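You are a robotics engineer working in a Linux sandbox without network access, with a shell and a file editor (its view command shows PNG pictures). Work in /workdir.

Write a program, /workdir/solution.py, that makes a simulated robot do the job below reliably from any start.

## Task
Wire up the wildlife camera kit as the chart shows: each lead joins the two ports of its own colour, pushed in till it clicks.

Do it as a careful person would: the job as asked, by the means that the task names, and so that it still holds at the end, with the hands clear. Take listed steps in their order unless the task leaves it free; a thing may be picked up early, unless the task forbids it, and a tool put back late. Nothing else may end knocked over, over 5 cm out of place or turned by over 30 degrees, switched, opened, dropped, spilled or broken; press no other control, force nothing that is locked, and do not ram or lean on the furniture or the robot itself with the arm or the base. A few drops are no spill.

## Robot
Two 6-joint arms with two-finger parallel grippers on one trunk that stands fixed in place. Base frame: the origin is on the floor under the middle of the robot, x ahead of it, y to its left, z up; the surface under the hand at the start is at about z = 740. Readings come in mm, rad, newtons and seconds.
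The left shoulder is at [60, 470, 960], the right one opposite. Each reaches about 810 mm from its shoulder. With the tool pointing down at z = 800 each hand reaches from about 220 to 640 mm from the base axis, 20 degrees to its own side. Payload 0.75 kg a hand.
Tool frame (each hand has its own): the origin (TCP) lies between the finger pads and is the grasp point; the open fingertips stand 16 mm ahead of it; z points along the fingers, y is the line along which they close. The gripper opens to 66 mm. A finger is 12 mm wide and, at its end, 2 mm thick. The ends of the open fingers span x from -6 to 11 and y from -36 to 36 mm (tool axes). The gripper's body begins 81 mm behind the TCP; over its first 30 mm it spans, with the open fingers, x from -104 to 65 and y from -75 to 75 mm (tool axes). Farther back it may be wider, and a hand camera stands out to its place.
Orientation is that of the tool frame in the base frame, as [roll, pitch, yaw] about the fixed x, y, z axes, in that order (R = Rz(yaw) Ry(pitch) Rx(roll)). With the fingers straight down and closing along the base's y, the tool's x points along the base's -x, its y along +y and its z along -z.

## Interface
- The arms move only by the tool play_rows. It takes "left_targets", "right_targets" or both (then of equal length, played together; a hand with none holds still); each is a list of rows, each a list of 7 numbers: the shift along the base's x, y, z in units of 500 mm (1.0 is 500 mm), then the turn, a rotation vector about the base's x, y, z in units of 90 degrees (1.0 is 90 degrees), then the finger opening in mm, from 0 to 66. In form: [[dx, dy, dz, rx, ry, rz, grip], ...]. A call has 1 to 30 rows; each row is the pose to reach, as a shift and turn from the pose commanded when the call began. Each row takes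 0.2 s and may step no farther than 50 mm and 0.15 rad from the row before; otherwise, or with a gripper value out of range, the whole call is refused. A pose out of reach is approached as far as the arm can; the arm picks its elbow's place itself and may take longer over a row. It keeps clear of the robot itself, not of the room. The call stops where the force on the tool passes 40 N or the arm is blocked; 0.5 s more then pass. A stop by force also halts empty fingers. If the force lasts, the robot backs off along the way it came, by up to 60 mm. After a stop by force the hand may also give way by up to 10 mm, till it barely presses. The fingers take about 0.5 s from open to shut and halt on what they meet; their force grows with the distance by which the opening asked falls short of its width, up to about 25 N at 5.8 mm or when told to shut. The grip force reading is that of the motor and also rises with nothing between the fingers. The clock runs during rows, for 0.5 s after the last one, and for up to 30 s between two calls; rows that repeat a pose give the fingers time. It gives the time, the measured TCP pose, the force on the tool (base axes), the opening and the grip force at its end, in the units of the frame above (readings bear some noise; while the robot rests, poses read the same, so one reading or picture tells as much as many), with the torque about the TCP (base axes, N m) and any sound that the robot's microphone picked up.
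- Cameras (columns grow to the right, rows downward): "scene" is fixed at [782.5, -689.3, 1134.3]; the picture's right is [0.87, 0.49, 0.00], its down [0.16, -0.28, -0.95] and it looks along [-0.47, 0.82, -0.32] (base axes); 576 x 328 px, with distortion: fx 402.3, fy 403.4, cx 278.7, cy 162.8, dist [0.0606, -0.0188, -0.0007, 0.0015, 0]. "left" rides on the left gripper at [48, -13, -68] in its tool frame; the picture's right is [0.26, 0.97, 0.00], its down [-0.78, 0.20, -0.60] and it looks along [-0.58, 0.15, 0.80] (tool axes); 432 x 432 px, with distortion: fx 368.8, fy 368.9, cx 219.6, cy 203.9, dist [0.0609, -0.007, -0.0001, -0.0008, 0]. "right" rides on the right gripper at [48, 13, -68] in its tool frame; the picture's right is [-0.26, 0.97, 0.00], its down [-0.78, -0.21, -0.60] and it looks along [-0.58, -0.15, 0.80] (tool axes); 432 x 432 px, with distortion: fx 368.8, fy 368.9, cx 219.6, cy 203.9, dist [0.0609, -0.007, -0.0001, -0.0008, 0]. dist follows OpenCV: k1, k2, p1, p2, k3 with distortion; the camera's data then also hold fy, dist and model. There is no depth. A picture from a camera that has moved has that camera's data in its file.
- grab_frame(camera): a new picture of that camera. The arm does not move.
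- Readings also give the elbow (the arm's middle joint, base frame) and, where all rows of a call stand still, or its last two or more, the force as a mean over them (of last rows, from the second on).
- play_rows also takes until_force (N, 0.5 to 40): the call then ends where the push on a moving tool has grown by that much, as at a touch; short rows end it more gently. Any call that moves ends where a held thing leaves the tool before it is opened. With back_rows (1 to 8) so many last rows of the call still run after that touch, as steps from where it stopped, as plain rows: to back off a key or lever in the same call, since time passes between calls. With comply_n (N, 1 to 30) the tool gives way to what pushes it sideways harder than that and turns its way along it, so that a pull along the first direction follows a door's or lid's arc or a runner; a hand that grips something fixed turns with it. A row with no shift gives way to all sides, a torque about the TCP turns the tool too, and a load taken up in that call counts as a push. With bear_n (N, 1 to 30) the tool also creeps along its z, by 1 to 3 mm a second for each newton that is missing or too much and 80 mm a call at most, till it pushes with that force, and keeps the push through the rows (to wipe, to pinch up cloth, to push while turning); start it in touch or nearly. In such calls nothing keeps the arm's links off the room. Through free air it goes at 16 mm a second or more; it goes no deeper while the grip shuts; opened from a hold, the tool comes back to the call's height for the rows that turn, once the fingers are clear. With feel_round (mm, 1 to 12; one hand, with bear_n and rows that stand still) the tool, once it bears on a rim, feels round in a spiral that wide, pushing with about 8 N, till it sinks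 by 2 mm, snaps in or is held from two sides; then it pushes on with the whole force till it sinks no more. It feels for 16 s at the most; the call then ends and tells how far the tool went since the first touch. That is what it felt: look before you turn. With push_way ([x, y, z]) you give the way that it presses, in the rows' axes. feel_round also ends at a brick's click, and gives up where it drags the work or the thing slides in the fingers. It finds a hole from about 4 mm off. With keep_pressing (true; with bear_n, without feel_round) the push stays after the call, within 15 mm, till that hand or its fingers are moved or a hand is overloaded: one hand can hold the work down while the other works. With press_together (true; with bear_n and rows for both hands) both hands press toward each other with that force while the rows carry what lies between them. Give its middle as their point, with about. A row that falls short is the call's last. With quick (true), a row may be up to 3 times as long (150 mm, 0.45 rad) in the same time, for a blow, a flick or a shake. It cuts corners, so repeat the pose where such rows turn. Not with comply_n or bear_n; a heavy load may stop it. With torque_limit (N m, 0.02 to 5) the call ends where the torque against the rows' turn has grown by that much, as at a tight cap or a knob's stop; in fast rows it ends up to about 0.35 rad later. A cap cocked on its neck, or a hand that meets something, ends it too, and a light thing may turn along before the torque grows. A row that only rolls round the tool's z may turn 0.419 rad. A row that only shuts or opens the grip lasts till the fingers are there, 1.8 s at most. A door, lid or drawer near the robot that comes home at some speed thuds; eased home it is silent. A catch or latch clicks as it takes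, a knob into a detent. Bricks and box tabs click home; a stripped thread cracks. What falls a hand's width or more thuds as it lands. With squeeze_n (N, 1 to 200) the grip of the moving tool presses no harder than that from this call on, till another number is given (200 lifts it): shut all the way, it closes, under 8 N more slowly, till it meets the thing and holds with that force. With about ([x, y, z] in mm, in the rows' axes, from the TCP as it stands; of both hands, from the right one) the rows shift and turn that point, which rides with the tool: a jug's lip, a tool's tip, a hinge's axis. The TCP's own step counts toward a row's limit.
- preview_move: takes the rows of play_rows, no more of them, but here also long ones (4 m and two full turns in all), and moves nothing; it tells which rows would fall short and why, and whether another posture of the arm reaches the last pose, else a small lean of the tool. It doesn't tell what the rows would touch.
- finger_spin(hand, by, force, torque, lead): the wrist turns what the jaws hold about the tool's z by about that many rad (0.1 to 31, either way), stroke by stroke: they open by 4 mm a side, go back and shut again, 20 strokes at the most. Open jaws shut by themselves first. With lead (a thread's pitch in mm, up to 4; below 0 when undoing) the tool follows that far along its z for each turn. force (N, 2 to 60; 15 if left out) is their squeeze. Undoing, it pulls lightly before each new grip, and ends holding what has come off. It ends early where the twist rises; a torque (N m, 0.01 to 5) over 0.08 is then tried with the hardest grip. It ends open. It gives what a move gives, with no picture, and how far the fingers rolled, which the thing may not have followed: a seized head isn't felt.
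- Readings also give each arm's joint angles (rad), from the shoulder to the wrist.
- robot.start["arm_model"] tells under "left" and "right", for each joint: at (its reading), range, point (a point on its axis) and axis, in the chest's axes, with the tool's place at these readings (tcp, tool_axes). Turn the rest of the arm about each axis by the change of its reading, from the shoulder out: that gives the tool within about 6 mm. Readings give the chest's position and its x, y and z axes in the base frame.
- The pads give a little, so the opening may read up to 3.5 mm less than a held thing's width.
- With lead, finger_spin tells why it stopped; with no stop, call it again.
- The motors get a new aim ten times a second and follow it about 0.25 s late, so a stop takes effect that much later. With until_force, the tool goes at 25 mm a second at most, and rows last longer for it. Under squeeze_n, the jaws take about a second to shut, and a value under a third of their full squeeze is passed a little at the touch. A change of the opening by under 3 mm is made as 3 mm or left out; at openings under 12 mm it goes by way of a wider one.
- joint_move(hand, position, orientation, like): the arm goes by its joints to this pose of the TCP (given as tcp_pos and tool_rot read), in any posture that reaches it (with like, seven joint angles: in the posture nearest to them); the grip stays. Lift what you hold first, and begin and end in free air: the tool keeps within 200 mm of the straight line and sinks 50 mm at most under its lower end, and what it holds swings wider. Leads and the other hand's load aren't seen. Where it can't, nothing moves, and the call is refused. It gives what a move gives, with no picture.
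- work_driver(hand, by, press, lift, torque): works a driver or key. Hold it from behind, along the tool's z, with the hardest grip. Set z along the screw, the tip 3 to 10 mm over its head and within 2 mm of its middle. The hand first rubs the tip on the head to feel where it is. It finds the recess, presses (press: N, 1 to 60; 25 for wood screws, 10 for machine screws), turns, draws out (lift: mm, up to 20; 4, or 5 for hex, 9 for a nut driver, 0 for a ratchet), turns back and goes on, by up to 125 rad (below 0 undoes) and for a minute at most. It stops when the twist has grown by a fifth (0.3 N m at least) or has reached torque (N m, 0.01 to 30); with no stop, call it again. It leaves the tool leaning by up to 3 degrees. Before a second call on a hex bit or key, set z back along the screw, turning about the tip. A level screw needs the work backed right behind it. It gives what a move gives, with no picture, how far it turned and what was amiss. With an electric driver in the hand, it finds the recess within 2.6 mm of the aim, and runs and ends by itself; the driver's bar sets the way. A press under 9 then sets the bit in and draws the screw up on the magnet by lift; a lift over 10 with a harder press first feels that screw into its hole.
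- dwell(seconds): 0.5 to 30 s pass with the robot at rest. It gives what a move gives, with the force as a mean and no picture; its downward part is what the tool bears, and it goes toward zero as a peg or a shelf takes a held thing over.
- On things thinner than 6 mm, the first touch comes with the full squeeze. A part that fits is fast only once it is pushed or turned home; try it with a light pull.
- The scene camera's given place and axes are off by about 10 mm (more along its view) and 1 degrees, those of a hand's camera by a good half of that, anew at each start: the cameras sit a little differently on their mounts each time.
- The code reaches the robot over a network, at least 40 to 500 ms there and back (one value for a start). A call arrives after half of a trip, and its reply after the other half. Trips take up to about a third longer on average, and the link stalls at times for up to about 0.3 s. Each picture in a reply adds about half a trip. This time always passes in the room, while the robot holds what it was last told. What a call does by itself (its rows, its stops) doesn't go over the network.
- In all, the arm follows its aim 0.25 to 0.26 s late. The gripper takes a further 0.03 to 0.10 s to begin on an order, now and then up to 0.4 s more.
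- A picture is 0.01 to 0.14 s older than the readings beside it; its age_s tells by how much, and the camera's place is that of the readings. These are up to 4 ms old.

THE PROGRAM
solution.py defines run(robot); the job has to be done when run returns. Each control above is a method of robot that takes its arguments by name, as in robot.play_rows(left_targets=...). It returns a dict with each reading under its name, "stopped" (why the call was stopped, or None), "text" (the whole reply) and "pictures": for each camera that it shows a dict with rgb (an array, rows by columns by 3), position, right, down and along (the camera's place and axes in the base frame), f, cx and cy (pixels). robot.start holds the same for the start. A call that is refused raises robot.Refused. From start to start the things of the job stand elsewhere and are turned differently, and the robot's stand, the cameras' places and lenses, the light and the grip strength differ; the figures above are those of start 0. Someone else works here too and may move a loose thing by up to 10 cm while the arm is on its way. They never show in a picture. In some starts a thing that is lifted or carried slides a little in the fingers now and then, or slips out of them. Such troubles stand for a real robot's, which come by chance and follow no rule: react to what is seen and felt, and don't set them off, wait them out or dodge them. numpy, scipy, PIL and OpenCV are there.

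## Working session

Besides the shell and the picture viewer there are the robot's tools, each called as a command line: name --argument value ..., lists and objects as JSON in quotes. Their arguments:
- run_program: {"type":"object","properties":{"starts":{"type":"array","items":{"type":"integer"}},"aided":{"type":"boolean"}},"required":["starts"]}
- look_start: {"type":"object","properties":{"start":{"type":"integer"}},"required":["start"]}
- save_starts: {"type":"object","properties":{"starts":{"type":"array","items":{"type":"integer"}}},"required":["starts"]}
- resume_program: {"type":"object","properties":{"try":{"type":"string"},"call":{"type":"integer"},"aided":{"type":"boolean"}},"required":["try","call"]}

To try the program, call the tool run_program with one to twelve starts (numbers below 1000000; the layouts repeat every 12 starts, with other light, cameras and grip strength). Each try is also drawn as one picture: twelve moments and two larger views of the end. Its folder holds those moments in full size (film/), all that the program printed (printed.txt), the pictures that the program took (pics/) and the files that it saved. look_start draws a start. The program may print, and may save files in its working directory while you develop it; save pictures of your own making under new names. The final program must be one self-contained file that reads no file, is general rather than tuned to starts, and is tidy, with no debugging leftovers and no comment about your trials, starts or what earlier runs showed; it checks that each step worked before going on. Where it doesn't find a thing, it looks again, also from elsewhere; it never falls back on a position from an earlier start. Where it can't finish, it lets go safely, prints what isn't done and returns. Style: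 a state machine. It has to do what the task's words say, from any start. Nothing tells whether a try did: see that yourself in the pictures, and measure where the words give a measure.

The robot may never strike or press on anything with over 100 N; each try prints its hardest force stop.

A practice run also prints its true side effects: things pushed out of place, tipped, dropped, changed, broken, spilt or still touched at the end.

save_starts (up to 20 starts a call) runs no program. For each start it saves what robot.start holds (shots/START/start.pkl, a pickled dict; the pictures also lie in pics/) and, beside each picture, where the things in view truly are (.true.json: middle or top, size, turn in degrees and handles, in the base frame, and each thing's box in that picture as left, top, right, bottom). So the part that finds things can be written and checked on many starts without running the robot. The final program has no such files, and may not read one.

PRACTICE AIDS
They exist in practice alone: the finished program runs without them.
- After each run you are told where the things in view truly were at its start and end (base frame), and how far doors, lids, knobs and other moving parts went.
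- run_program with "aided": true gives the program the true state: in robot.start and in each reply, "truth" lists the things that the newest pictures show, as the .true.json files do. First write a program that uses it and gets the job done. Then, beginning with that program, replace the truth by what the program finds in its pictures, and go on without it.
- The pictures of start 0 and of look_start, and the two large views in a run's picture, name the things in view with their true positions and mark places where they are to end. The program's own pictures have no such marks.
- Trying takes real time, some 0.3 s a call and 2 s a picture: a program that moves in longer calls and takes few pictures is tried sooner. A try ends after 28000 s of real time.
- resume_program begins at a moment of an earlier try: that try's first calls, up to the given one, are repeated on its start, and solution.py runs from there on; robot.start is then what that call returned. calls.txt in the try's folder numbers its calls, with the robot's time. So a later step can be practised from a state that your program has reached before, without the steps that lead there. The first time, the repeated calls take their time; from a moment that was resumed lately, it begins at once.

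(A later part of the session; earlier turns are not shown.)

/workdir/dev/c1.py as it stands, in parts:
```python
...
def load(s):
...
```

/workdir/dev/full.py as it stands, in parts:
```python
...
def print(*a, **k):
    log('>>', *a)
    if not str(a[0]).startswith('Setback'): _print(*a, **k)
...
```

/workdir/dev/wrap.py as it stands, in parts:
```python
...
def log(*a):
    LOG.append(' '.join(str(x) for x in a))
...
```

run_program --starts '[52,53,55,56,58,59]' --aided true

```text
start 52: the program ran to its end; ended at 753 s after 502 calls; force stops 0; side effects: none; picture: runs/045_start52/film.png
truly, at the start (base frame, mm): blue lead middle [276.0, -60.0, 744.0]; blue plug middle [279.0, 97.0, 747.0], turned -95.0 degrees; blue plug middle [272.0, -217.0, 747.0], turned -91.0 degrees; yellow lead middle [388.0, 69.0, 744.0]; yellow plug middle [342.0, 279.0, 747.0], turned -110.0 degrees; yellow plug middle [439.0, -139.0, 748.0], turned -73.0 degrees; red lead middle [372.0, -124.0, 744.0]; red plug middle [370.0, 41.0, 747.0], turned -88.0 degrees; red plug middle [374.0, -289.0, 747.0], turned -93.0 degrees; green lead middle [414.0, -73.0, 743.0]; green plug middle [404.0, 132.0, 747.0], turned -85.0 degrees; green plug middle [415.0, -279.0, 747.0], turned -94.0 degrees; wiring chart middle [763.0, 8.0, 873.0], turned -71.0 degrees
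truly, at the end (base frame, mm): blue lead middle [388.0, -150.0, 766.0]; blue plug middle [467.0, -73.0, 776.0], turned 99.0 degrees; blue plug middle [467.0, -230.0, 776.0], turned -94.0 degrees; yellow lead middle [372.0, 131.0, 757.0]; yellow plug middle [475.0, 250.0, 776.0], turned -88.0 degrees; yellow plug middle [474.0, 19.0, 776.0], turned 94.0 degrees; red lead middle [388.0, 51.0, 766.0]; red plug middle [475.0, 125.0, 776.0], turned 87.0 degrees; red plug middle [475.0, -27.0, 776.0], turned 89.0 degrees; green lead middle [373.0, -239.0, 757.0]; green plug middle [467.0, -119.0, 776.0], turned 87.0 degrees; green plug middle [467.0, -355.0, 776.0], turned -87.0 degrees
setbacks 0
calls 502 sim 753 real 825 s cpu 81

start 53: the program ran to its end; ended at 641 s after 494 calls; force stops 0; side effects: none; picture: runs/045_start53/film.png
truly, at the start (base frame, mm): blue plug middle [260.0, 121.0, 747.0], turned -93.0 degrees; blue plug middle [260.0, -193.0, 747.0], turned -90.0 degrees; yellow lead middle [305.0, 30.0, 743.0]; yellow plug middle [269.0, 242.0, 747.0], turned -87.0 degrees; yellow plug middle [341.0, -182.0, 747.0], turned -80.0 degrees; red lead middle [377.0, -50.0, 744.0]; red plug middle [377.0, 115.0, 747.0], turned -89.0 degrees; red plug middle [377.0, -215.0, 747.0], turned -94.0 degrees; green lead middle [429.0, -28.0, 743.0]; green plug middle [415.0, 178.0, 747.0], turned -93.0 degrees; green plug middle [443.0, -235.0, 747.0], turned -90.0 degrees
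truly, at the end (base frame, mm): blue lead middle [388.0, -149.0, 766.0]; blue plug middle [467.0, -73.0, 776.0], turned 85.0 degrees; blue plug middle [467.0, -230.0, 776.0], turned -93.0 degrees; yellow lead middle [372.0, 131.0, 758.0]; yellow plug middle [475.0, 250.0, 776.0], turned -88.0 degrees; yellow plug middle [475.0, 19.0, 776.0], turned -90.0 degrees; red lead middle [387.0, 50.0, 762.0]; red plug middle [473.0, 125.0, 776.0], turned 88.0 degrees; red plug middle [474.0, -27.0, 776.0], turned 90.0 degrees; green lead middle [373.0, -238.0, 757.0]; green plug middle [467.0, -119.0, 776.0], turned -99.0 degrees; green plug middle [467.0, -355.0, 776.0], turned -97.0 degrees
setbacks 0
calls 494 sim 641 real 739 s cpu 62

start 55: the program ran to its end; ended at 970 s after 567 calls; force stops 0; side effects: none; picture: runs/045_start55/film.png
truly, at the start (base frame, mm): blue lead middle [318.0, -77.0, 744.0]; blue plug middle [204.0, 31.0, 747.0], turned -47.0 degrees; blue plug middle [432.0, -185.0, 747.0], turned -43.0 degrees; yellow lead middle [373.0, -76.0, 743.0]; yellow plug middle [227.0, 81.0, 747.0], turned -53.0 degrees; yellow plug middle [520.0, -233.0, 747.0], turned -47.0 degrees; red lead middle [361.0, 8.0, 744.0]; red plug middle [241.0, 121.0, 747.0], turned -38.0 degrees; red plug middle [476.0, -110.0, 747.0], turned -47.0 degrees; green lead middle [435.0, -14.0, 743.0]; green plug middle [316.0, 156.0, 747.0], turned 125.0 degrees; green plug middle [550.0, -187.0, 747.0], turned 109.0 degrees; wiring chart middle [613.0, 373.0, 873.0], turned -40.0 degrees
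truly, at the end (base frame, mm): blue lead middle [450.0, -43.0, 766.0]; blue plug middle [453.0, 66.0, 776.0], turned 146.0 degrees; blue plug middle [562.0, -46.0, 776.0], turned 139.0 degrees; yellow lead middle [244.0, 140.0, 758.0]; yellow plug middle [230.0, 300.0, 776.0], turned 135.0 degrees; yellow plug middle [392.0, 136.0, 776.0], turned -52.0 degrees; red lead middle [306.0, 102.0, 763.0]; red plug middle [318.0, 212.0, 776.0], turned -45.0 degrees; red plug middle [425.0, 104.0, 776.0], turned -45.0 degrees; green lead middle [529.0, -118.0, 755.0]; green plug middle [485.0, 34.0, 776.0], turned 43.0 degrees; green plug middle [652.0, -133.0, 776.0], turned 166.0 degrees; wiring chart middle [613.0, 373.0, 873.0], turned -40.0 degrees
setbacks 0
calls 567 sim 970 real 1031 s cpu 103

start 56: the program ran to its end; ended at 685 s after 460 calls; force stops 0; side effects: none; picture: runs/045_start56/film.png
truly, at the start (base frame, mm): blue lead middle [377.0, -103.0, 744.0]; blue plug middle [260.0, 2.0, 747.0], turned -45.0 degrees; blue plug middle [494.0, -208.0, 747.0], turned -42.0 degrees; yellow lead middle [404.0, -65.0, 743.0]; yellow plug middle [255.0, 90.0, 747.0], turned -53.0 degrees; yellow plug middle [553.0, -220.0, 747.0], turned -47.0 degrees; red lead middle [378.0, 20.0, 744.0]; red plug middle [261.0, 137.0, 747.0], turned -44.0 degrees; red plug middle [494.0, -97.0, 747.0], turned -48.0 degrees; green lead middle [367.0, 95.0, 743.0]; green plug middle [207.0, 226.0, 747.0], turned -46.0 degrees; green plug middle [527.0, -36.0, 747.0], turned -43.0 degrees
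truly, at the end (base frame, mm): blue lead middle [486.0, -79.0, 766.0]; blue plug middle [487.0, 31.0, 776.0], turned -159.0 degrees; blue plug middle [599.0, -80.0, 776.0], turned -89.0 degrees; yellow lead middle [280.0, 105.0, 758.0]; yellow plug middle [265.0, 265.0, 776.0], turned -41.0 degrees; yellow plug middle [428.0, 102.0, 776.0], turned 24.0 degrees; red lead middle [344.0, 64.0, 763.0]; red plug middle [354.0, 177.0, 776.0], turned 135.0 degrees; red plug middle [461.0, 69.0, 776.0], turned -49.0 degrees; green lead middle [539.0, -153.0, 757.0]; green plug middle [520.0, -2.0, 776.0], turned 26.0 degrees; green plug middle [687.0, -168.0, 776.0], turned 135.0 degrees
setbacks 0
calls 460 sim 685 real 802 s cpu 101

start 58: the program ran to its end; ended at 860 s after 532 calls; force stops 0; side effects: none; picture: runs/045_start58/film.png
truly, at the start (base frame, mm): blue lead middle [387.0, -132.0, 744.0]; blue plug middle [268.0, -30.0, 747.0], turned -44.0 degrees; blue plug middle [505.0, -235.0, 747.0], turned -41.0 degrees; yellow lead middle [307.0, 87.0, 743.0]; yellow plug middle [201.0, 268.0, 747.0], turned -63.0 degrees; yellow plug middle [407.0, -99.0, 747.0], turned -66.0 degrees; red lead middle [347.0, 50.0, 745.0]; red plug middle [228.0, 165.0, 747.0], turned -65.0 degrees; red plug middle [455.0, -72.0, 747.0], turned -17.0 degrees; green lead middle [436.0, 12.0, 743.0]; green plug middle [313.0, 179.0, 747.0], turned -60.0 degrees; green plug middle [559.0, -154.0, 747.0], turned -57.0 degrees; wiring chart middle [687.0, 309.0, 873.0], turned -44.0 degrees
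truly, at the end (base frame, mm): blue lead middle [451.0, -43.0, 767.0]; blue plug middle [453.0, 66.0, 776.0], turned 132.0 degrees; blue plug middle [563.0, -45.0, 776.0], turned 92.0 degrees; yellow lead middle [237.0, 152.0, 761.0]; yellow plug middle [230.0, 300.0, 776.0], turned 135.0 degrees; yellow plug middle [393.0, 137.0, 776.0], turned 135.0 degrees; red lead middle [310.0, 99.0, 761.0]; red plug middle [318.0, 212.0, 776.0], turned -44.0 degrees; red plug middle [426.0, 105.0, 776.0], turned -48.0 degrees; green lead middle [520.0, -122.0, 763.0]; green plug middle [485.0, 33.0, 776.0], turned 51.0 degrees; green plug middle [652.0, -133.0, 776.0], turned -51.0 degrees
setbacks 0
calls 532 sim 860 real 1084 s cpu 148

start 59: the program ran to its end; ended at 822 s after 465 calls; force stops 0; side effects: none; picture: runs/045_start59/film.png
truly, at the start (base frame, mm): blue lead middle [247.0, -131.0, 744.0]; blue plug middle [253.0, 26.0, 747.0], turned -96.0 degrees; blue plug middle [242.0, -287.0, 747.0], turned -92.0 degrees; yellow lead middle [281.0, -50.0, 743.0]; yellow plug middle [276.0, 165.0, 747.0], turned -95.0 degrees; yellow plug middle [286.0, -265.0, 747.0], turned -89.0 degrees; red lead middle [325.0, -269.0, 744.0]; red plug middle [323.0, -104.0, 747.0], turned -88.0 degrees; red plug middle [327.0, -434.0, 747.0], turned -93.0 degrees; green lead middle [404.0, -153.0, 743.0]; green plug middle [405.0, 54.0, 747.0], turned -97.0 degrees; green plug middle [404.0, -360.0, 747.0], turned -94.0 degrees; wiring chart middle [749.0, -60.0, 873.0], turned -75.0 degrees
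truly, at the end (base frame, mm): blue lead middle [338.0, -249.0, 768.0]; blue plug middle [417.0, -173.0, 776.0], turned 93.0 degrees; blue plug middle [416.0, -330.0, 776.0], turned -122.0 degrees; yellow lead middle [322.0, 31.0, 758.0]; yellow plug middle [425.0, 150.0, 776.0], turned -88.0 degrees; yellow plug middle [425.0, -81.0, 776.0], turned -85.0 degrees; red lead middle [338.0, -49.0, 763.0]; red plug middle [425.0, 25.0, 776.0], turned -86.0 degrees; red plug middle [425.0, -127.0, 776.0], turned -90.0 degrees; green lead middle [321.0, -338.0, 760.0]; green plug middle [417.0, -219.0, 776.0], turned -90.0 degrees; green plug middle [416.0, -455.0, 776.0], turned -90.0 degrees
setbacks 0
calls 465 sim 822 real 865 s cpu 92
```

```bash
cd /workdir && cat > dev/corn.py <<'E'
import pickle,glob,sys
for run in sorted(glob.glob('/workdir/runs/'+sys.argv[1]+'*')):
    r=pickle.load(open(run+'/rec.pkl','rb')); snaps=sum('snap' in str(x[2].get('heard')) for x in r)
    print(run.split('/')[-1],'snaps',snaps,end=' ')
    for name in ('yellow lead','green lead'):
        for x in r[::-1]:
            t=[o for o in (x[2].get('truth') or []) if o['name']==name]
            if t:
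                c=min(t[0]['corners'],key=lambda c:c[0])
                if c[0]<235: print(name,'nearest',c,end=' ')
                break
    print([l.split('dressed')[1].strip() for l in open(run+'/log.txt') if 'dressed' in l])
E
python3 dev/corn.py 045; for r in 045_start58 045_start55; do echo "== $r"; grep -E "^   plan|Setback" runs/$r/log.txt | sed -E 's/\| plugs.*//; s/ +/ /g' | cut -c1-130; done
```

```text
045_start52 snaps 8 []
045_start53 snaps 8 []
045_start55 snaps 8 yellow lead nearest [185.0, 217.0, 762.0] ['[439.1 -20.8 801.4]h-26 len 351.3 F [-6.2 -9.5 -0.3]']
045_start56 snaps 8 yellow lead nearest [221.0, 177.0, 760.0] ['[472.7 -49.5 801.9]h-25 len 351.5 F [-0.2 -0.3  1.9]']
045_start58 snaps 8 yellow lead nearest [163.0, 188.0, 754.0] ['[423.5 -29.2 801.9]h-54 len 351.3 F [-1.5 -2.3  1.8]']
045_start59 snaps 8 []
== 045_start58
 plan shift green right [ 555.1 -157.3 747.8]h-54 t15 r0 s14 a-2 -> [ 636. -313.6 747.5] h-57 cost 2.1 
 plan take_up green right [407.3 25.1 747.9]h124 t20 r0 s-0 a-8 -> [492.4 37.8 776. ] cost 0.3 
 plan take_up green right [ 624.2 -302.5 747. ]h-43 t30 r0 s-0 a-8 -> [ 657.1 -130.7 776.2] cost 0.0 
 plan tow red right [422. -30. 742.5]h-54 t15 r0 s-0 a-1 -> [ 557.4 -194.6 742.5] h-47 cost 2.2 
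 plan shift red right [351.7 -25.7 747.6]h151 t0 r0 s-0 a-2 -> [405.5 -0.5 747.5] h110 cost 2.3 
 plan take_up red right [ 595.9 -233.7 748.2]h-39 t30 r0 s-0 a-3 -> [428.1 103.5 776.1] cost 2.3 
 plan take_up red left [316.8 156.8 749. ]h42 t20 r0 s-0 a-3 -> [320.7 213.4 776. ] cost 0.1 
 plan tow yellow left [235.5 227.6 742.5]h128 t-15 r-0 s180 a-2 -> [332.1 74.5 742.5] h90 cost 5.5 
 plan take_up yellow left [357.5 117.5 747.1]h37 t10 r0 s-0 a-8 -> [232.9 303.4 775.9] cost 0.0 
 plan take_up yellow right [331.1 -6.9 748.3]h-50 t20 r0 s-0 a-8 -> [395.9 136.8 775.9] cost 0.1 
 plan take_up blue right [267.5 -33.8 747.8]h138 t20 r0 s-0 a-8 -> [460. 70.7 776.1] cost 0.0 
 plan take_up blue right [ 479.8 -213.8 748.3]h-58 t20 r0 s-0 a-8 -> [570.2 -41.4 775.8] cost 0.0 
== 045_start55
 plan shift green right [ 551.5 -187.1 747.7]h-56 t0 r0 s-0 a-2 -> [ 600.1 -305.8 747.5] h-59 cost 1.7 
 plan take_up green right [390. 46.8 747.4]h124 t30 r0 s-0 a-8 -> [497.7 39.4 776. ] cost 0.9 
 plan take_up green right [ 613.8 -323.4 747.4]h-62 t30 r0 s-0 a-8 -> [ 663.7 -127.8 775.9] cost 0.0 
 plan tow red right [427.4 -54.1 742.5]h-46 t0 r0 s-0 a1 -> [ 564.6 -193.2 742.5] h-44 cost 2.2 
 plan shift red right [ 614.6 -206.6 749.1]h29 t15 r0 s-0 a-2 -> [ 613.9 -242.9 747.5] h23 cost 1.3 
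 plan shift red right [396.5 -59.4 747.6]h124 t0 r0 s-0 a-2 -> [392.2 -19.1 747.5] h119 cost 0.4 
 plan take_up red right [ 595.8 -224.4 748.2]h11 t30 r0 s-0 a-8 -> [432.9 104.4 776.1] cost 5.4 
 plan take_up red left [226.9 237.8 748.2]h93 t10 r8 s-0 a-8 -> [326.4 212.4 775.7] cost 2.7 
 plan shift yellow right [237.7 72.6 747.8]h132 t30 r0 s-0 a-2 -> [307.5 143.3 747.5] h85 cost 1.5 
 plan take_up yellow left [305.9 145.8 748.5]h89 t10 r0 s-0 a-8 -> [238.4 301.1 776. ] cost 0.1 
 plan take_up yellow right [382.6 -36.4 748.2]h-47 t30 r0 s-0 a-8 -> [400.6 137.1 776. ] cost 0.0 
 plan take_up blue right [373.9 -84.8 747.7]h26 t20 r0 s-0 a-8 -> [575.3 -39.3 776.3] cost 0.0 
 plan take_up blue right [283.3 -30.7 748.3]h154 t20 r0 s-0 a-8 -> [465.2 72. 776. ] cost 0.0 
```

```bash
cd /workdir && wc -l src/*.py && awk 'length>110 {print FILENAME": "FNR}' src/*.py; ls; ls runs 2>/dev/null | tail -20
```

```text
   134 src/10_geometry.py
   376 src/20_vision.py
   283 src/30_hand.py
   179 src/40_site.py
   161 src/50_room.py
   402 src/55_plans.py
   683 src/60_job.py
  2218 total
src/55_plans.py: 253
build.py
dev
pics
runs
shots
solution.py
src
start0
039_start102
039_start103
039_start104
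039_start105
040_start106
040_start107
040_start108
040_start109
040_start110
040_start111
041_start36
042_start36
043_start15
044_start15
045_start52
045_start53
045_start55
045_start56
045_start58
045_start59
```

```bash
cd /workdir && cat src/55_plans.py
```

```text
# ---------------------------------------------------------------------------------- planning

PAD = np.array([3.0, 0.0, 9.0])  # where the fingers bear on a plug, in the tool frame
TIP_HEIGHT = 3.0  # of the fingertips over the underside of a plug
BODY_GAP = 25.0  # between the fingers as they come down over a plug
CABLE_GAP = 17.0  # and over a cable
HOVER = 42.0
LEAST_MARGIN = 2.0
STIFF_LENGTH = 70.0  # a plug this near to where its cable is held turns with the fingers
MOST_PUSH = 30.0  # N
LOOP_DEPTH = 0.42  # how far a lead that is plugged in at both ends bows out, as a share of its span
TAIL = grid((-25, -33), (-3, 3), [0])  # the boot and the stiff end of the cable

# Ways of holding a plug to push it in: the fingers' tilt, their place along the body, the cost.
GRIPS = sorted(((math.radians(tilt), along, cost + 0.06 * abs(along + 3))
                for tilt, cost in ((20, 0), (10, 0.3), (30, 0.5), (0, 0.9), (39, 1.6), (46, 2.6))
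                for along in (-3, -8, 3, 9)), key=lambda grip: grip[2])
# By how much the hand may be rolled and skewed against a lying plug, which the fingers then set square.
TWISTS = np.radians(((0, 0), (8, 0), (-8, 0), (0, 14), (0, -14), (16, 0), (-16, 0)))
# Ways of entering a port: the roll about the pin, the slant of the first touch, and the cost.
ENTRIES = sorted(((math.radians(roll), math.radians(slant), 0.04 * abs(roll) + 0.1 * abs(slant))
                  for roll in range(-45, 46, 15) for slant in (0, 15, -15)), key=lambda entry: entry[2])

Entry = namedtuple("Entry", "roll slant cost")
End = namedtuple("End", "plug ports")  # a loose plug and the ports that it may go to
# The handle is the frame of a plug or of a stretch of cable, and the grip is the tool in that
# frame. The goal is a port, or the pose in which the handle is to be put down.
Plan = namedtuple("Plan", "hand handle grip goal cost tether", defaults=[None])


def opening_for(grip, gap):
    """The opening that leaves this gap across a handle, which may lie askew between the fingers."""
    skew = abs(grip.R[0, 1])
    return (gap + 10 * skew) / math.sqrt(1 - skew ** 2)


def fingertips(grip, gap):
    half = opening_for(grip, gap) / 2
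    return grip(grid((-1.3, 8.6), (-half, half), [16]))


@functools.lru_cache(maxsize=None)
def grip_pose(tilt, along, roll=0.0, skew=0.0, height=TIP_HEIGHT):
    """The tool in the frame of a plug that it grips."""
    tool = Pose(R=turn([roll, 0, 0]) @ tool_axes(skew, tilt))
    lowest = height - 6 * abs(roll) - BODY[2]
    return tool.moved([along - tool(PAD)[0], -tool(PAD)[1], lowest - fingertips(tool, BODY_GAP)[:, 2].min()])


def pinch_pose(tilt, skew):
    """The tool in the frame of a stretch of cable, with its fingertips on the table."""
    tool = Pose(R=tool_axes(skew, tilt))
    tips = fingertips(tool, CABLE_GAP)
    return tool.moved([*-tips.mean(0)[:2], TABLE_Z - CABLE_Z - tips[:, 2].min()])


def squared(grip):
    """A grip after the shut fingers have set the plug or the cable square between them."""
    along, across = unit(grip.R[0] * [1, 0, 1]), [0, np.sign(grip.R[1, 1]), 0]
    axes = np.column_stack([along, across, np.cross(along, across)])
    return Pose(grip.inverse().p * [1, 0, 1], axes).inverse()


@functools.lru_cache(maxsize=None)
def loose_grips(by_cable):
    """The grips for merely moving a lead, each with its cost, the cheapest first."""
    grips = []
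    for tilt, half in grid(np.radians((0, 15, -15, 30, -30, 42)), (0, math.pi)):
        cost = abs(tilt - 0.1) + half / 10
        if by_cable:
            grips += [(cost + 1.3 * abs(skew), pinch_pose(tilt, half + skew))
                      for skew in np.radians((0, 25, -25, 45, -45, 60, -60))]
        else:
            twists = np.radians(grid((0, 10, -10, 20, -20), (0, 14, -14, 28, -28)))
            places = grid((-2, -8, 4, 10), (TIP_HEIGHT, 7.0))
            for (roll, skew), (along, height) in itertools.product(twists, places):
                extra = 4 * abs(roll) + 2.5 * abs(skew) + abs(along + 2) / 20 + (height - TIP_HEIGHT) / 3
                grips.append((cost + extra, grip_pose(tilt, along, roll, half + skew, height)))
    return sorted(grips, key=lambda pair: pair[0])


def approaches_to_lying(plug, grip, aimed):
    """Tool poses for a grip on a plug that may be tipped, the best first.

    The fingers follow its pitch if they can. They set it flat, unless it stands so far on an edge
    that they would merely clamp it there.
    """
    def rating(tool):
        _, y, z = plug.R.T @ tool.R[:, 1]
        return abs(wrap(4 * math.atan2(z, y))) / 4 > 0.4, round(abs(tool.R[2, 1] - aimed.R[2, 1]) / 0.22)

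    shifts = [shift for shift in (0, 3, -3) if abs(grip(PAD)[0] + shift) < 10.5]
    tools = [righted(plug, share).stepped([shift, 0, 5 * abs(roll)], [roll, 0, 0]) @ grip
             for shift, share, roll in grid(shifts, (1, 0.5, 0), (0, 0.22, -0.22, 0.44, -0.44))]
    return sorted(tools, key=rating)


def hover_pose(tool, height=HOVER):
    return tool.stepped([0, 0, -height])


def entering(colour, depth, roll, slant=0.0):
    """A plug in its port's frame, with the tip that deep; a slant fades as the pin goes in."""
    slant *= np.clip(1 - depth / (0.35 * PIN[colour]), 0, 1)
    return Pose(R=level(slant)).stepped([depth - BODY[0] - PIN[colour], 0, 0], [roll, 0, 0])


def roll_of(plug):
    return math.atan2(plug.R[2, 1], plug.R[2, 2])


def holding_depth(colour):
    """From this depth on a plug stays in its port without the hand."""
    return 0.55 * PIN[colour]


def tightness(margin):
    return math.inf if margin < LEAST_MARGIN else max(0.0, 20 / (margin + 1) - 1.25)


def winding(hand, tool, heading):
    """By how much a lead is turned so far that it loops, between a pose and an unwound heading."""
    return max(0.0, abs(hand.chain.heading(hand.chain.inverse(tool)) - heading) - 2.5)


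def cheapest(plans):
    return min(filter(None, plans), key=lambda plan: plan.cost, default=None)


def trailed(end, spot, length):
    """An end after the point of its lead that is this far from it has been drawn to a spot."""
    if end is None or distance(end.plug.p, spot) < length + 10:
        return end
    return End(pointing(spot, end.plug.p).stepped([length, 0, 0]).at_height(LYING_Z), end.ports)


class PortPlanner:
    """Chooses hands, grips and postures that reach the ports and keep clear of the plugs in them."""

    def __init__(self, site, hands):
        self.site, self.hands = site, hands
        self.room = Room(site)
        self.known_grips = {}

    def stroke(self, room, hand, port, held, depths, roll, slant=0.0):
        """The leeway of a hand at these depths of its plug, up to the first that is too tight."""
        margins = []
        for depth in depths:
            tool = self.site.pose_of(port) @ entering(port.colour, depth, roll, slant) @ held.inverse()
            margins.append(room.leeway(hand, tool, 0, held(TAIL)))
            if margins[-1] < LEAST_MARGIN:
                break
        return margins

    def weakness(self, hand, port):
        """By how much a hand falls short of the hardest push that a port may need."""
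        return max(0.0, MOST_PUSH - hand.chain.most_push(port.p, self.site.frame.R[:, 0]))

    def entry(self, hand, port, held, limit=math.inf):
        """The best way into a port for a plug held like this, or None."""
        best, pin = Entry(None, None, limit), PIN[port.colour]
        for roll, slant, cost in ENTRIES:
            cost += self.weakness(hand, port) / 3
            if cost >= best.cost:
                break
            depths = (-5, 0.35 * pin, holding_depth(port.colour) + 1, pin)
            margins = self.stroke(self.room, hand, port, held, depths, roll, slant)
            # Where the hand has no room to push the plug home, it takes a second grip.
            cost += min(tightness(min(margins)), tightness(min(margins[:3])) + 4)
            if cost < best.cost:
                best = Entry(roll, slant, cost)
        return best if best.cost < limit else None

    def grips_for(self, port):
        """The hands and grips that serve for a port, each with what it costs more than the best."""
        if port not in self.known_grips:
            least, found = math.inf, []
            for (tilt, along, cost), hand in itertools.product(GRIPS, self.hands):
                entry = self.entry(hand, port, grip_pose(tilt, along).inverse(), least + 6 - cost)
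                if entry:
                    found.append((cost + entry.cost, hand, tilt, along))
                    least = min(least, cost + entry.cost)
            self.known_grips[port] = sorted(((cost - least, *grip) for cost, *grip in found),
                                            key=lambda grip: grip[0])
        return self.known_grips[port]

    def grasp_cost(self, hand, handle, grip, gap=BODY_GAP, room=None):
        room, opening = room or self.room, opening_for(grip, gap)
        margin = room.leeway(hand, handle @ grip, opening)
        if margin >= LEAST_MARGIN:
            margin = min(margin, room.leeway(hand, hover_pose(handle @ grip), opening))
        return tightness(margin - 1)

    def regrip(self, port):
        """The best way to take hold of a plug that is part way in, or None."""
        room, pin, plans = Room(self.site, port), PIN[port.colour], []
        depth = port.plug([BODY[0] + pin, 0, 0])[0]
        depths = np.linspace(min(depth, pin), pin, 5)
        rolls = [roll for roll in roll_of(port.plug) + np.radians((0, 90, -90)) if abs(roll) < 1]
        for roll, (tilt, along, cost), hand in itertools.product(rolls, GRIPS, self.hands):
            plug = self.site.pose_of(port) @ entering(port.colour, depth, roll)
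            grip = grip_pose(tilt, along, height=0.0)
            cost += abs(roll) + self.grasp_cost(hand, plug, grip, room=room)
            if cost < math.inf:
                margins = self.stroke(room, hand, port, grip.inverse(), depths, roll)
                clear = [margin for margin in margins if margin >= LEAST_MARGIN]
                if len(clear) > 1:
                    cost += tightness(min(clear)) + 6 * (len(depths) - len(clear)) + self.weakness(hand, port)
                    plans.append(Plan(hand, plug, grip, port, cost))
        return cheapest(plans)


class LeadPlanner:
    """Chooses how to take up a lying lead, or to move it to where that can be done.

    The cost of a plan counts in how hard the loose ends will be to take up afterwards.
    """

    def __init__(self, planner, colour, cable, clutter, failures):
        self.planner, self.site, self.hands = planner, planner.site, planner.hands
        self.colour, self.cable, self.clutter = colour, cable, clutter
        self.failures = failures  # plans that did not work out
        self.burdens = {}
        self.anchor = next((port for port in self.site.ports_of(colour) if port.plug), None)
        middle = self.site.frame.local(np.mean([port.p for port in self.site.row], 0))[1]
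        spots = self.site.frame(grid(np.arange(-62, -171, -27), middle + np.arange(-420, 421, 35), [0]))
        self.spots = spots[spots[:, 0] > PLATE_X + 50]
        self.loops = [(Pose((a.p + b.p) / 2, level(self.site.yaw)),
                       np.array([LOOP_DEPTH * SPAN[a.colour], distance(a.p, b.p) / 2]))
                      for a, b in map(self.site.ports_of, COLOURS)
                      if a.plug and b.plug and not self.site.overlap(a.colour, colour)]

    def tether(self, length=0.0):
        """What holds back a hand that has the lead at this length from its loose end, if anything."""
        return self.anchor and Tether(self.tail_of(self.anchor), SPAN[self.colour] - 25 - length)

    def tail_of(self, port):
        return self.site.pose_of(port)([-40, 0, 0])

    def sprung_heading(self, port, spot):
        """The heading to which a plug at a spot springs if its other end is in a port."""
        out = self.site.yaw + math.pi
        return out + 1.5 * wrap(pointing(self.tail_of(port), spot).heading - out)

    def penned(self, spot):
        """Whether a spot lies in the loop of a finished lead that this lead need not cross.

        Lifted out of there, the lead would hook round the other one.
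        """
        return any(np.sum(np.abs(middle.local(spot)[:2] / half) ** 2.5) < 1 for middle, half in self.loops)

    def grasp_cost(self, hand, handle, grip, gap=BODY_GAP):
        """Counts in whether the like has failed, and the other leads round the handle and under the fingers."""
        cost, tool = self.planner.grasp_cost(hand, handle, grip, gap), handle @ grip
        if cost == math.inf:
            return cost
        cost += 4.0 * self.penned(handle.p)
        for plan in self.failures:
            way = (plan.handle @ plan.grip).way_to(tool)
            cost += 1.5 * (plan.hand is hand and np.linalg.norm(way / np.repeat([25, 0.22], 3)) < 1)
        tips = handle(fingertips(grip, gap))
        below = Pose(tips.mean(0), level(tool.heading))
        reach = below.local(tool(grid((-8, 12), [0], [-2])))[:, 0]
        x, y, _ = below.local(self.clutter).T
        between = abs(y) < opening_for(grip, gap) / 2 + 4
        under = between & (x > min(*reach, -5) - 2) & (x < max(*reach, 5) + 2)
        return cost + min(1.0, under.sum() / 8) * (3.5 if tips[:, 2].min() < TABLE_Z + 6 else 1.5)

    def pick(self, end, limit, twists=TWISTS, count=None):
        """The best way to take a lying plug to a port, or None."""
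        best = Plan(None, None, None, None, limit)
        for port in end.ports:
            grips = self.planner.grips_for(port)[:count]
            for (cost, hand, tilt, along), twist in itertools.product(grips, twists):
                cost, grip = cost + 6 * np.abs(twist).sum(), grip_pose(tilt, along, *twist)
                if cost < best.cost:
                    cost += self.grasp_cost(hand, end.plug, grip)
                if cost < best.cost:
                    cost += 2 * winding(hand, end.plug @ grip, self.site.yaw)
                    best = cheapest([best, Plan(hand, end.plug, grip, port, cost)])
        return best if best.hand else None

    def burden(self, end):
        """How hard it will be to get a plug from where it lies to its port."""
        if end is None:
            return 0.0
        key = (*np.round(end.plug.p), round(end.plug.heading, 2), *end.ports)
        if key not in self.burdens:
            pick = self.pick(end, 5, TWISTS[:1], 8)
            grips = (grip_pose(0, -3, 0, half) for half in (0, math.pi))
            plain = (self.grasp_cost(hand, end.plug, grip) < 1 for grip in grips for hand in self.hands)
            self.burdens[key] = pick.cost if pick else 6.0 if any(plain) else 10.0
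        return self.burdens[key]

    def sprung_burden(self, end, port):
        """The same for a plug whose other end is in a port, so that the cable will turn it a little."""
        spring = wrap(self.sprung_heading(port, end.plug.p) - end.plug.heading) / 2
        return np.mean([self.burden(End(end.plug.stepped([0, 0, 0], [0, 0, spring + swing]), end.ports))
                        for swing in (-0.35, 0.35)])

    def take_up(self, end, other, limit):
        """The best way to take one end to its port, or None."""
        cost, port = 0.0, end.ports[0]
        if other:
            # Slack in the springy cable may push the other plug about.
            cost = max(0, SPAN[self.colour] - distance(port.p, other.plug.p)) / 120
            cost += self.sprung_burden(trailed(other, self.tail_of(port), SPAN[self.colour] - 35), port)
            # An end near the plate goes first, so that its cable can be bent away by the other end.
            cost += 5.0 * self.planner.room.near_plate(other.ports[0])
        plan = self.pick(end, limit - cost)
        return plan and plan._replace(cost=plan.cost + cost)

    def holds(self, hand, options, gap, limit):
        """The cheapest few of these (cost, handle, grip, ...) that a hand can take, with their full costs."""
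        found = []
        for cost, handle, grip, *rest in options:
            if cost >= (found[2][0] if len(found) > 2 else min(limit, 9)):
                break
            cost += self.grasp_cost(hand, handle, grip, gap)
            if cost < min(limit, 9):
                found = sorted(found + [(cost, handle, grip, *rest)], key=lambda hold: hold[0])
        return found[:3]

    def drops(self, end, other, length=0.0):
        """(cost, handle, end, other end) for places to put down a lead that is held this far from a plug.

        The less its springy cable is bent and pushed together, the better.
        """
        plug, drops = end.plug, []
        root = (other.plug.p if other else self.tail_of(self.anchor) if self.anchor
                else plug([-SPAN[self.colour], 0, 0]))
        bend = wrap(plug.heading - pointing(root, plug.p).heading)
        for spot in self.spots:
            after = trailed(other, spot, SPAN[self.colour] - length)
            natural = (self.sprung_heading(self.anchor, spot) if self.anchor
                       else pointing(root, spot).heading + bend * (after is other))
            drawn = distance(spot, plug.p) > length + 40
            trailing = [wrap(pointing(spot, plug.p).heading - natural)] if drawn else []
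            for swing in np.radians((0, 30, -30, 60, -60, 100, -100)) if length < STIFF_LENGTH else trailing:
                handle = Pose(spot, level(natural + swing)).at_height(CABLE_Z if length else LYING_Z)
                place = handle.stepped([length, 0, 0]).at_height(LYING_Z)
                depth, (x, y, _) = self.site.frame.local(place.p)[0], np.abs(place.local(self.clutter)).T
                cost = (distance(place.p, plug.p) / 150 + abs(swing) * (2.0 if self.anchor else 0.7)
                        + max(0, distance(root, plug.p) - distance(root, place.p)) / 120
                        + min(2.0, ((x < 32) & (y < 22)).sum() / 20) + max(0, -135 - depth) / 50)
                if depth > -180 and np.linalg.norm(plug.way_to(place) / np.repeat([30, 0.4], 3)) > 1:
                    drops.append((cost, handle, End(place, end.ports), after))
        return sorted(drops, key=lambda drop: drop[0])

    def best_drop(self, hand, q, grip, drops, tether, limit):
        """The cost and the handle's pose of the best of these drops, for a hand that starts at q."""
        best, heading = (limit, None), hand.chain.heading(q)
        for cost, handle, end, other in drops:
            if cost >= best[0]:
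                break
            if tether and distance(handle.p, tether.anchor) > tether.length - 25:
                continue
            cost += self.planner.grasp_cost(hand, handle, grip)
            if cost < best[0] and self.planner.room.gap(end.plug(plug_points(self.colour))) > 15:
                cost += 4 * winding(hand, handle @ grip, heading) + self.burden(other)
                if cost < best[0]:
                    cost += self.sprung_burden(end, self.anchor) if self.anchor else self.burden(end)
                    best = min(best, (cost, handle), key=lambda pair: pair[0])
        return best

    def shift(self, end, other, limit):
        """The best way to take a plug by its body and put it down elsewhere, or None.

        That may also serve to draw the other end out of a bad place.
        """
        best, drops = Plan(None, None, None, None, limit), self.drops(end, other)
        options = [(cost, end.plug, grip) for cost, grip in loose_grips(False)]
        for hand in self.hands:
            for cost, _, grip in self.holds(hand, options, BODY_GAP, best.cost):
                extra, place = self.best_drop(hand, hand.chain.inverse(end.plug @ grip), squared(grip), drops,
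                                              self.tether(), best.cost - cost)
                if place:
                    best = Plan(hand, end.plug, grip, place, cost + extra, self.tether())
        return best if best.hand else None

    def tow(self, end, other, limit, sure=True):
        """The best way to pinch the cable behind a plug and draw it to a better place, or None.

        Unless the plug is sure to be the lead's end, the cable is drawn no farther from its other end.
        """
        best = Plan(None, None, None, None, limit)
        options = sorted(((cost + length / 100, piece, grip, length)
                          for piece, length in list(follow_cable(self.cable, end.plug))[1::2]
                          for cost, grip in loose_grips(True)), key=lambda option: option[0])
        for hand in self.hands:
            for cost, piece, grip, length in self.holds(hand, options, CABLE_GAP, best.cost):
                tether = self.tether(length)
                if tether:
                    now = distance(piece.p, tether.anchor) + 25
                    tether = Tether(tether.anchor, max(now, tether.length) if sure else now)
                extra, place = self.best_drop(hand, hand.chain.inverse(piece @ grip), squared(grip),
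                                              self.drops(end, other, length), tether, best.cost - cost)
                if place:
                    best = Plan(hand, piece, grip, place, cost + extra, tether)
        return best if best.hand else None
```

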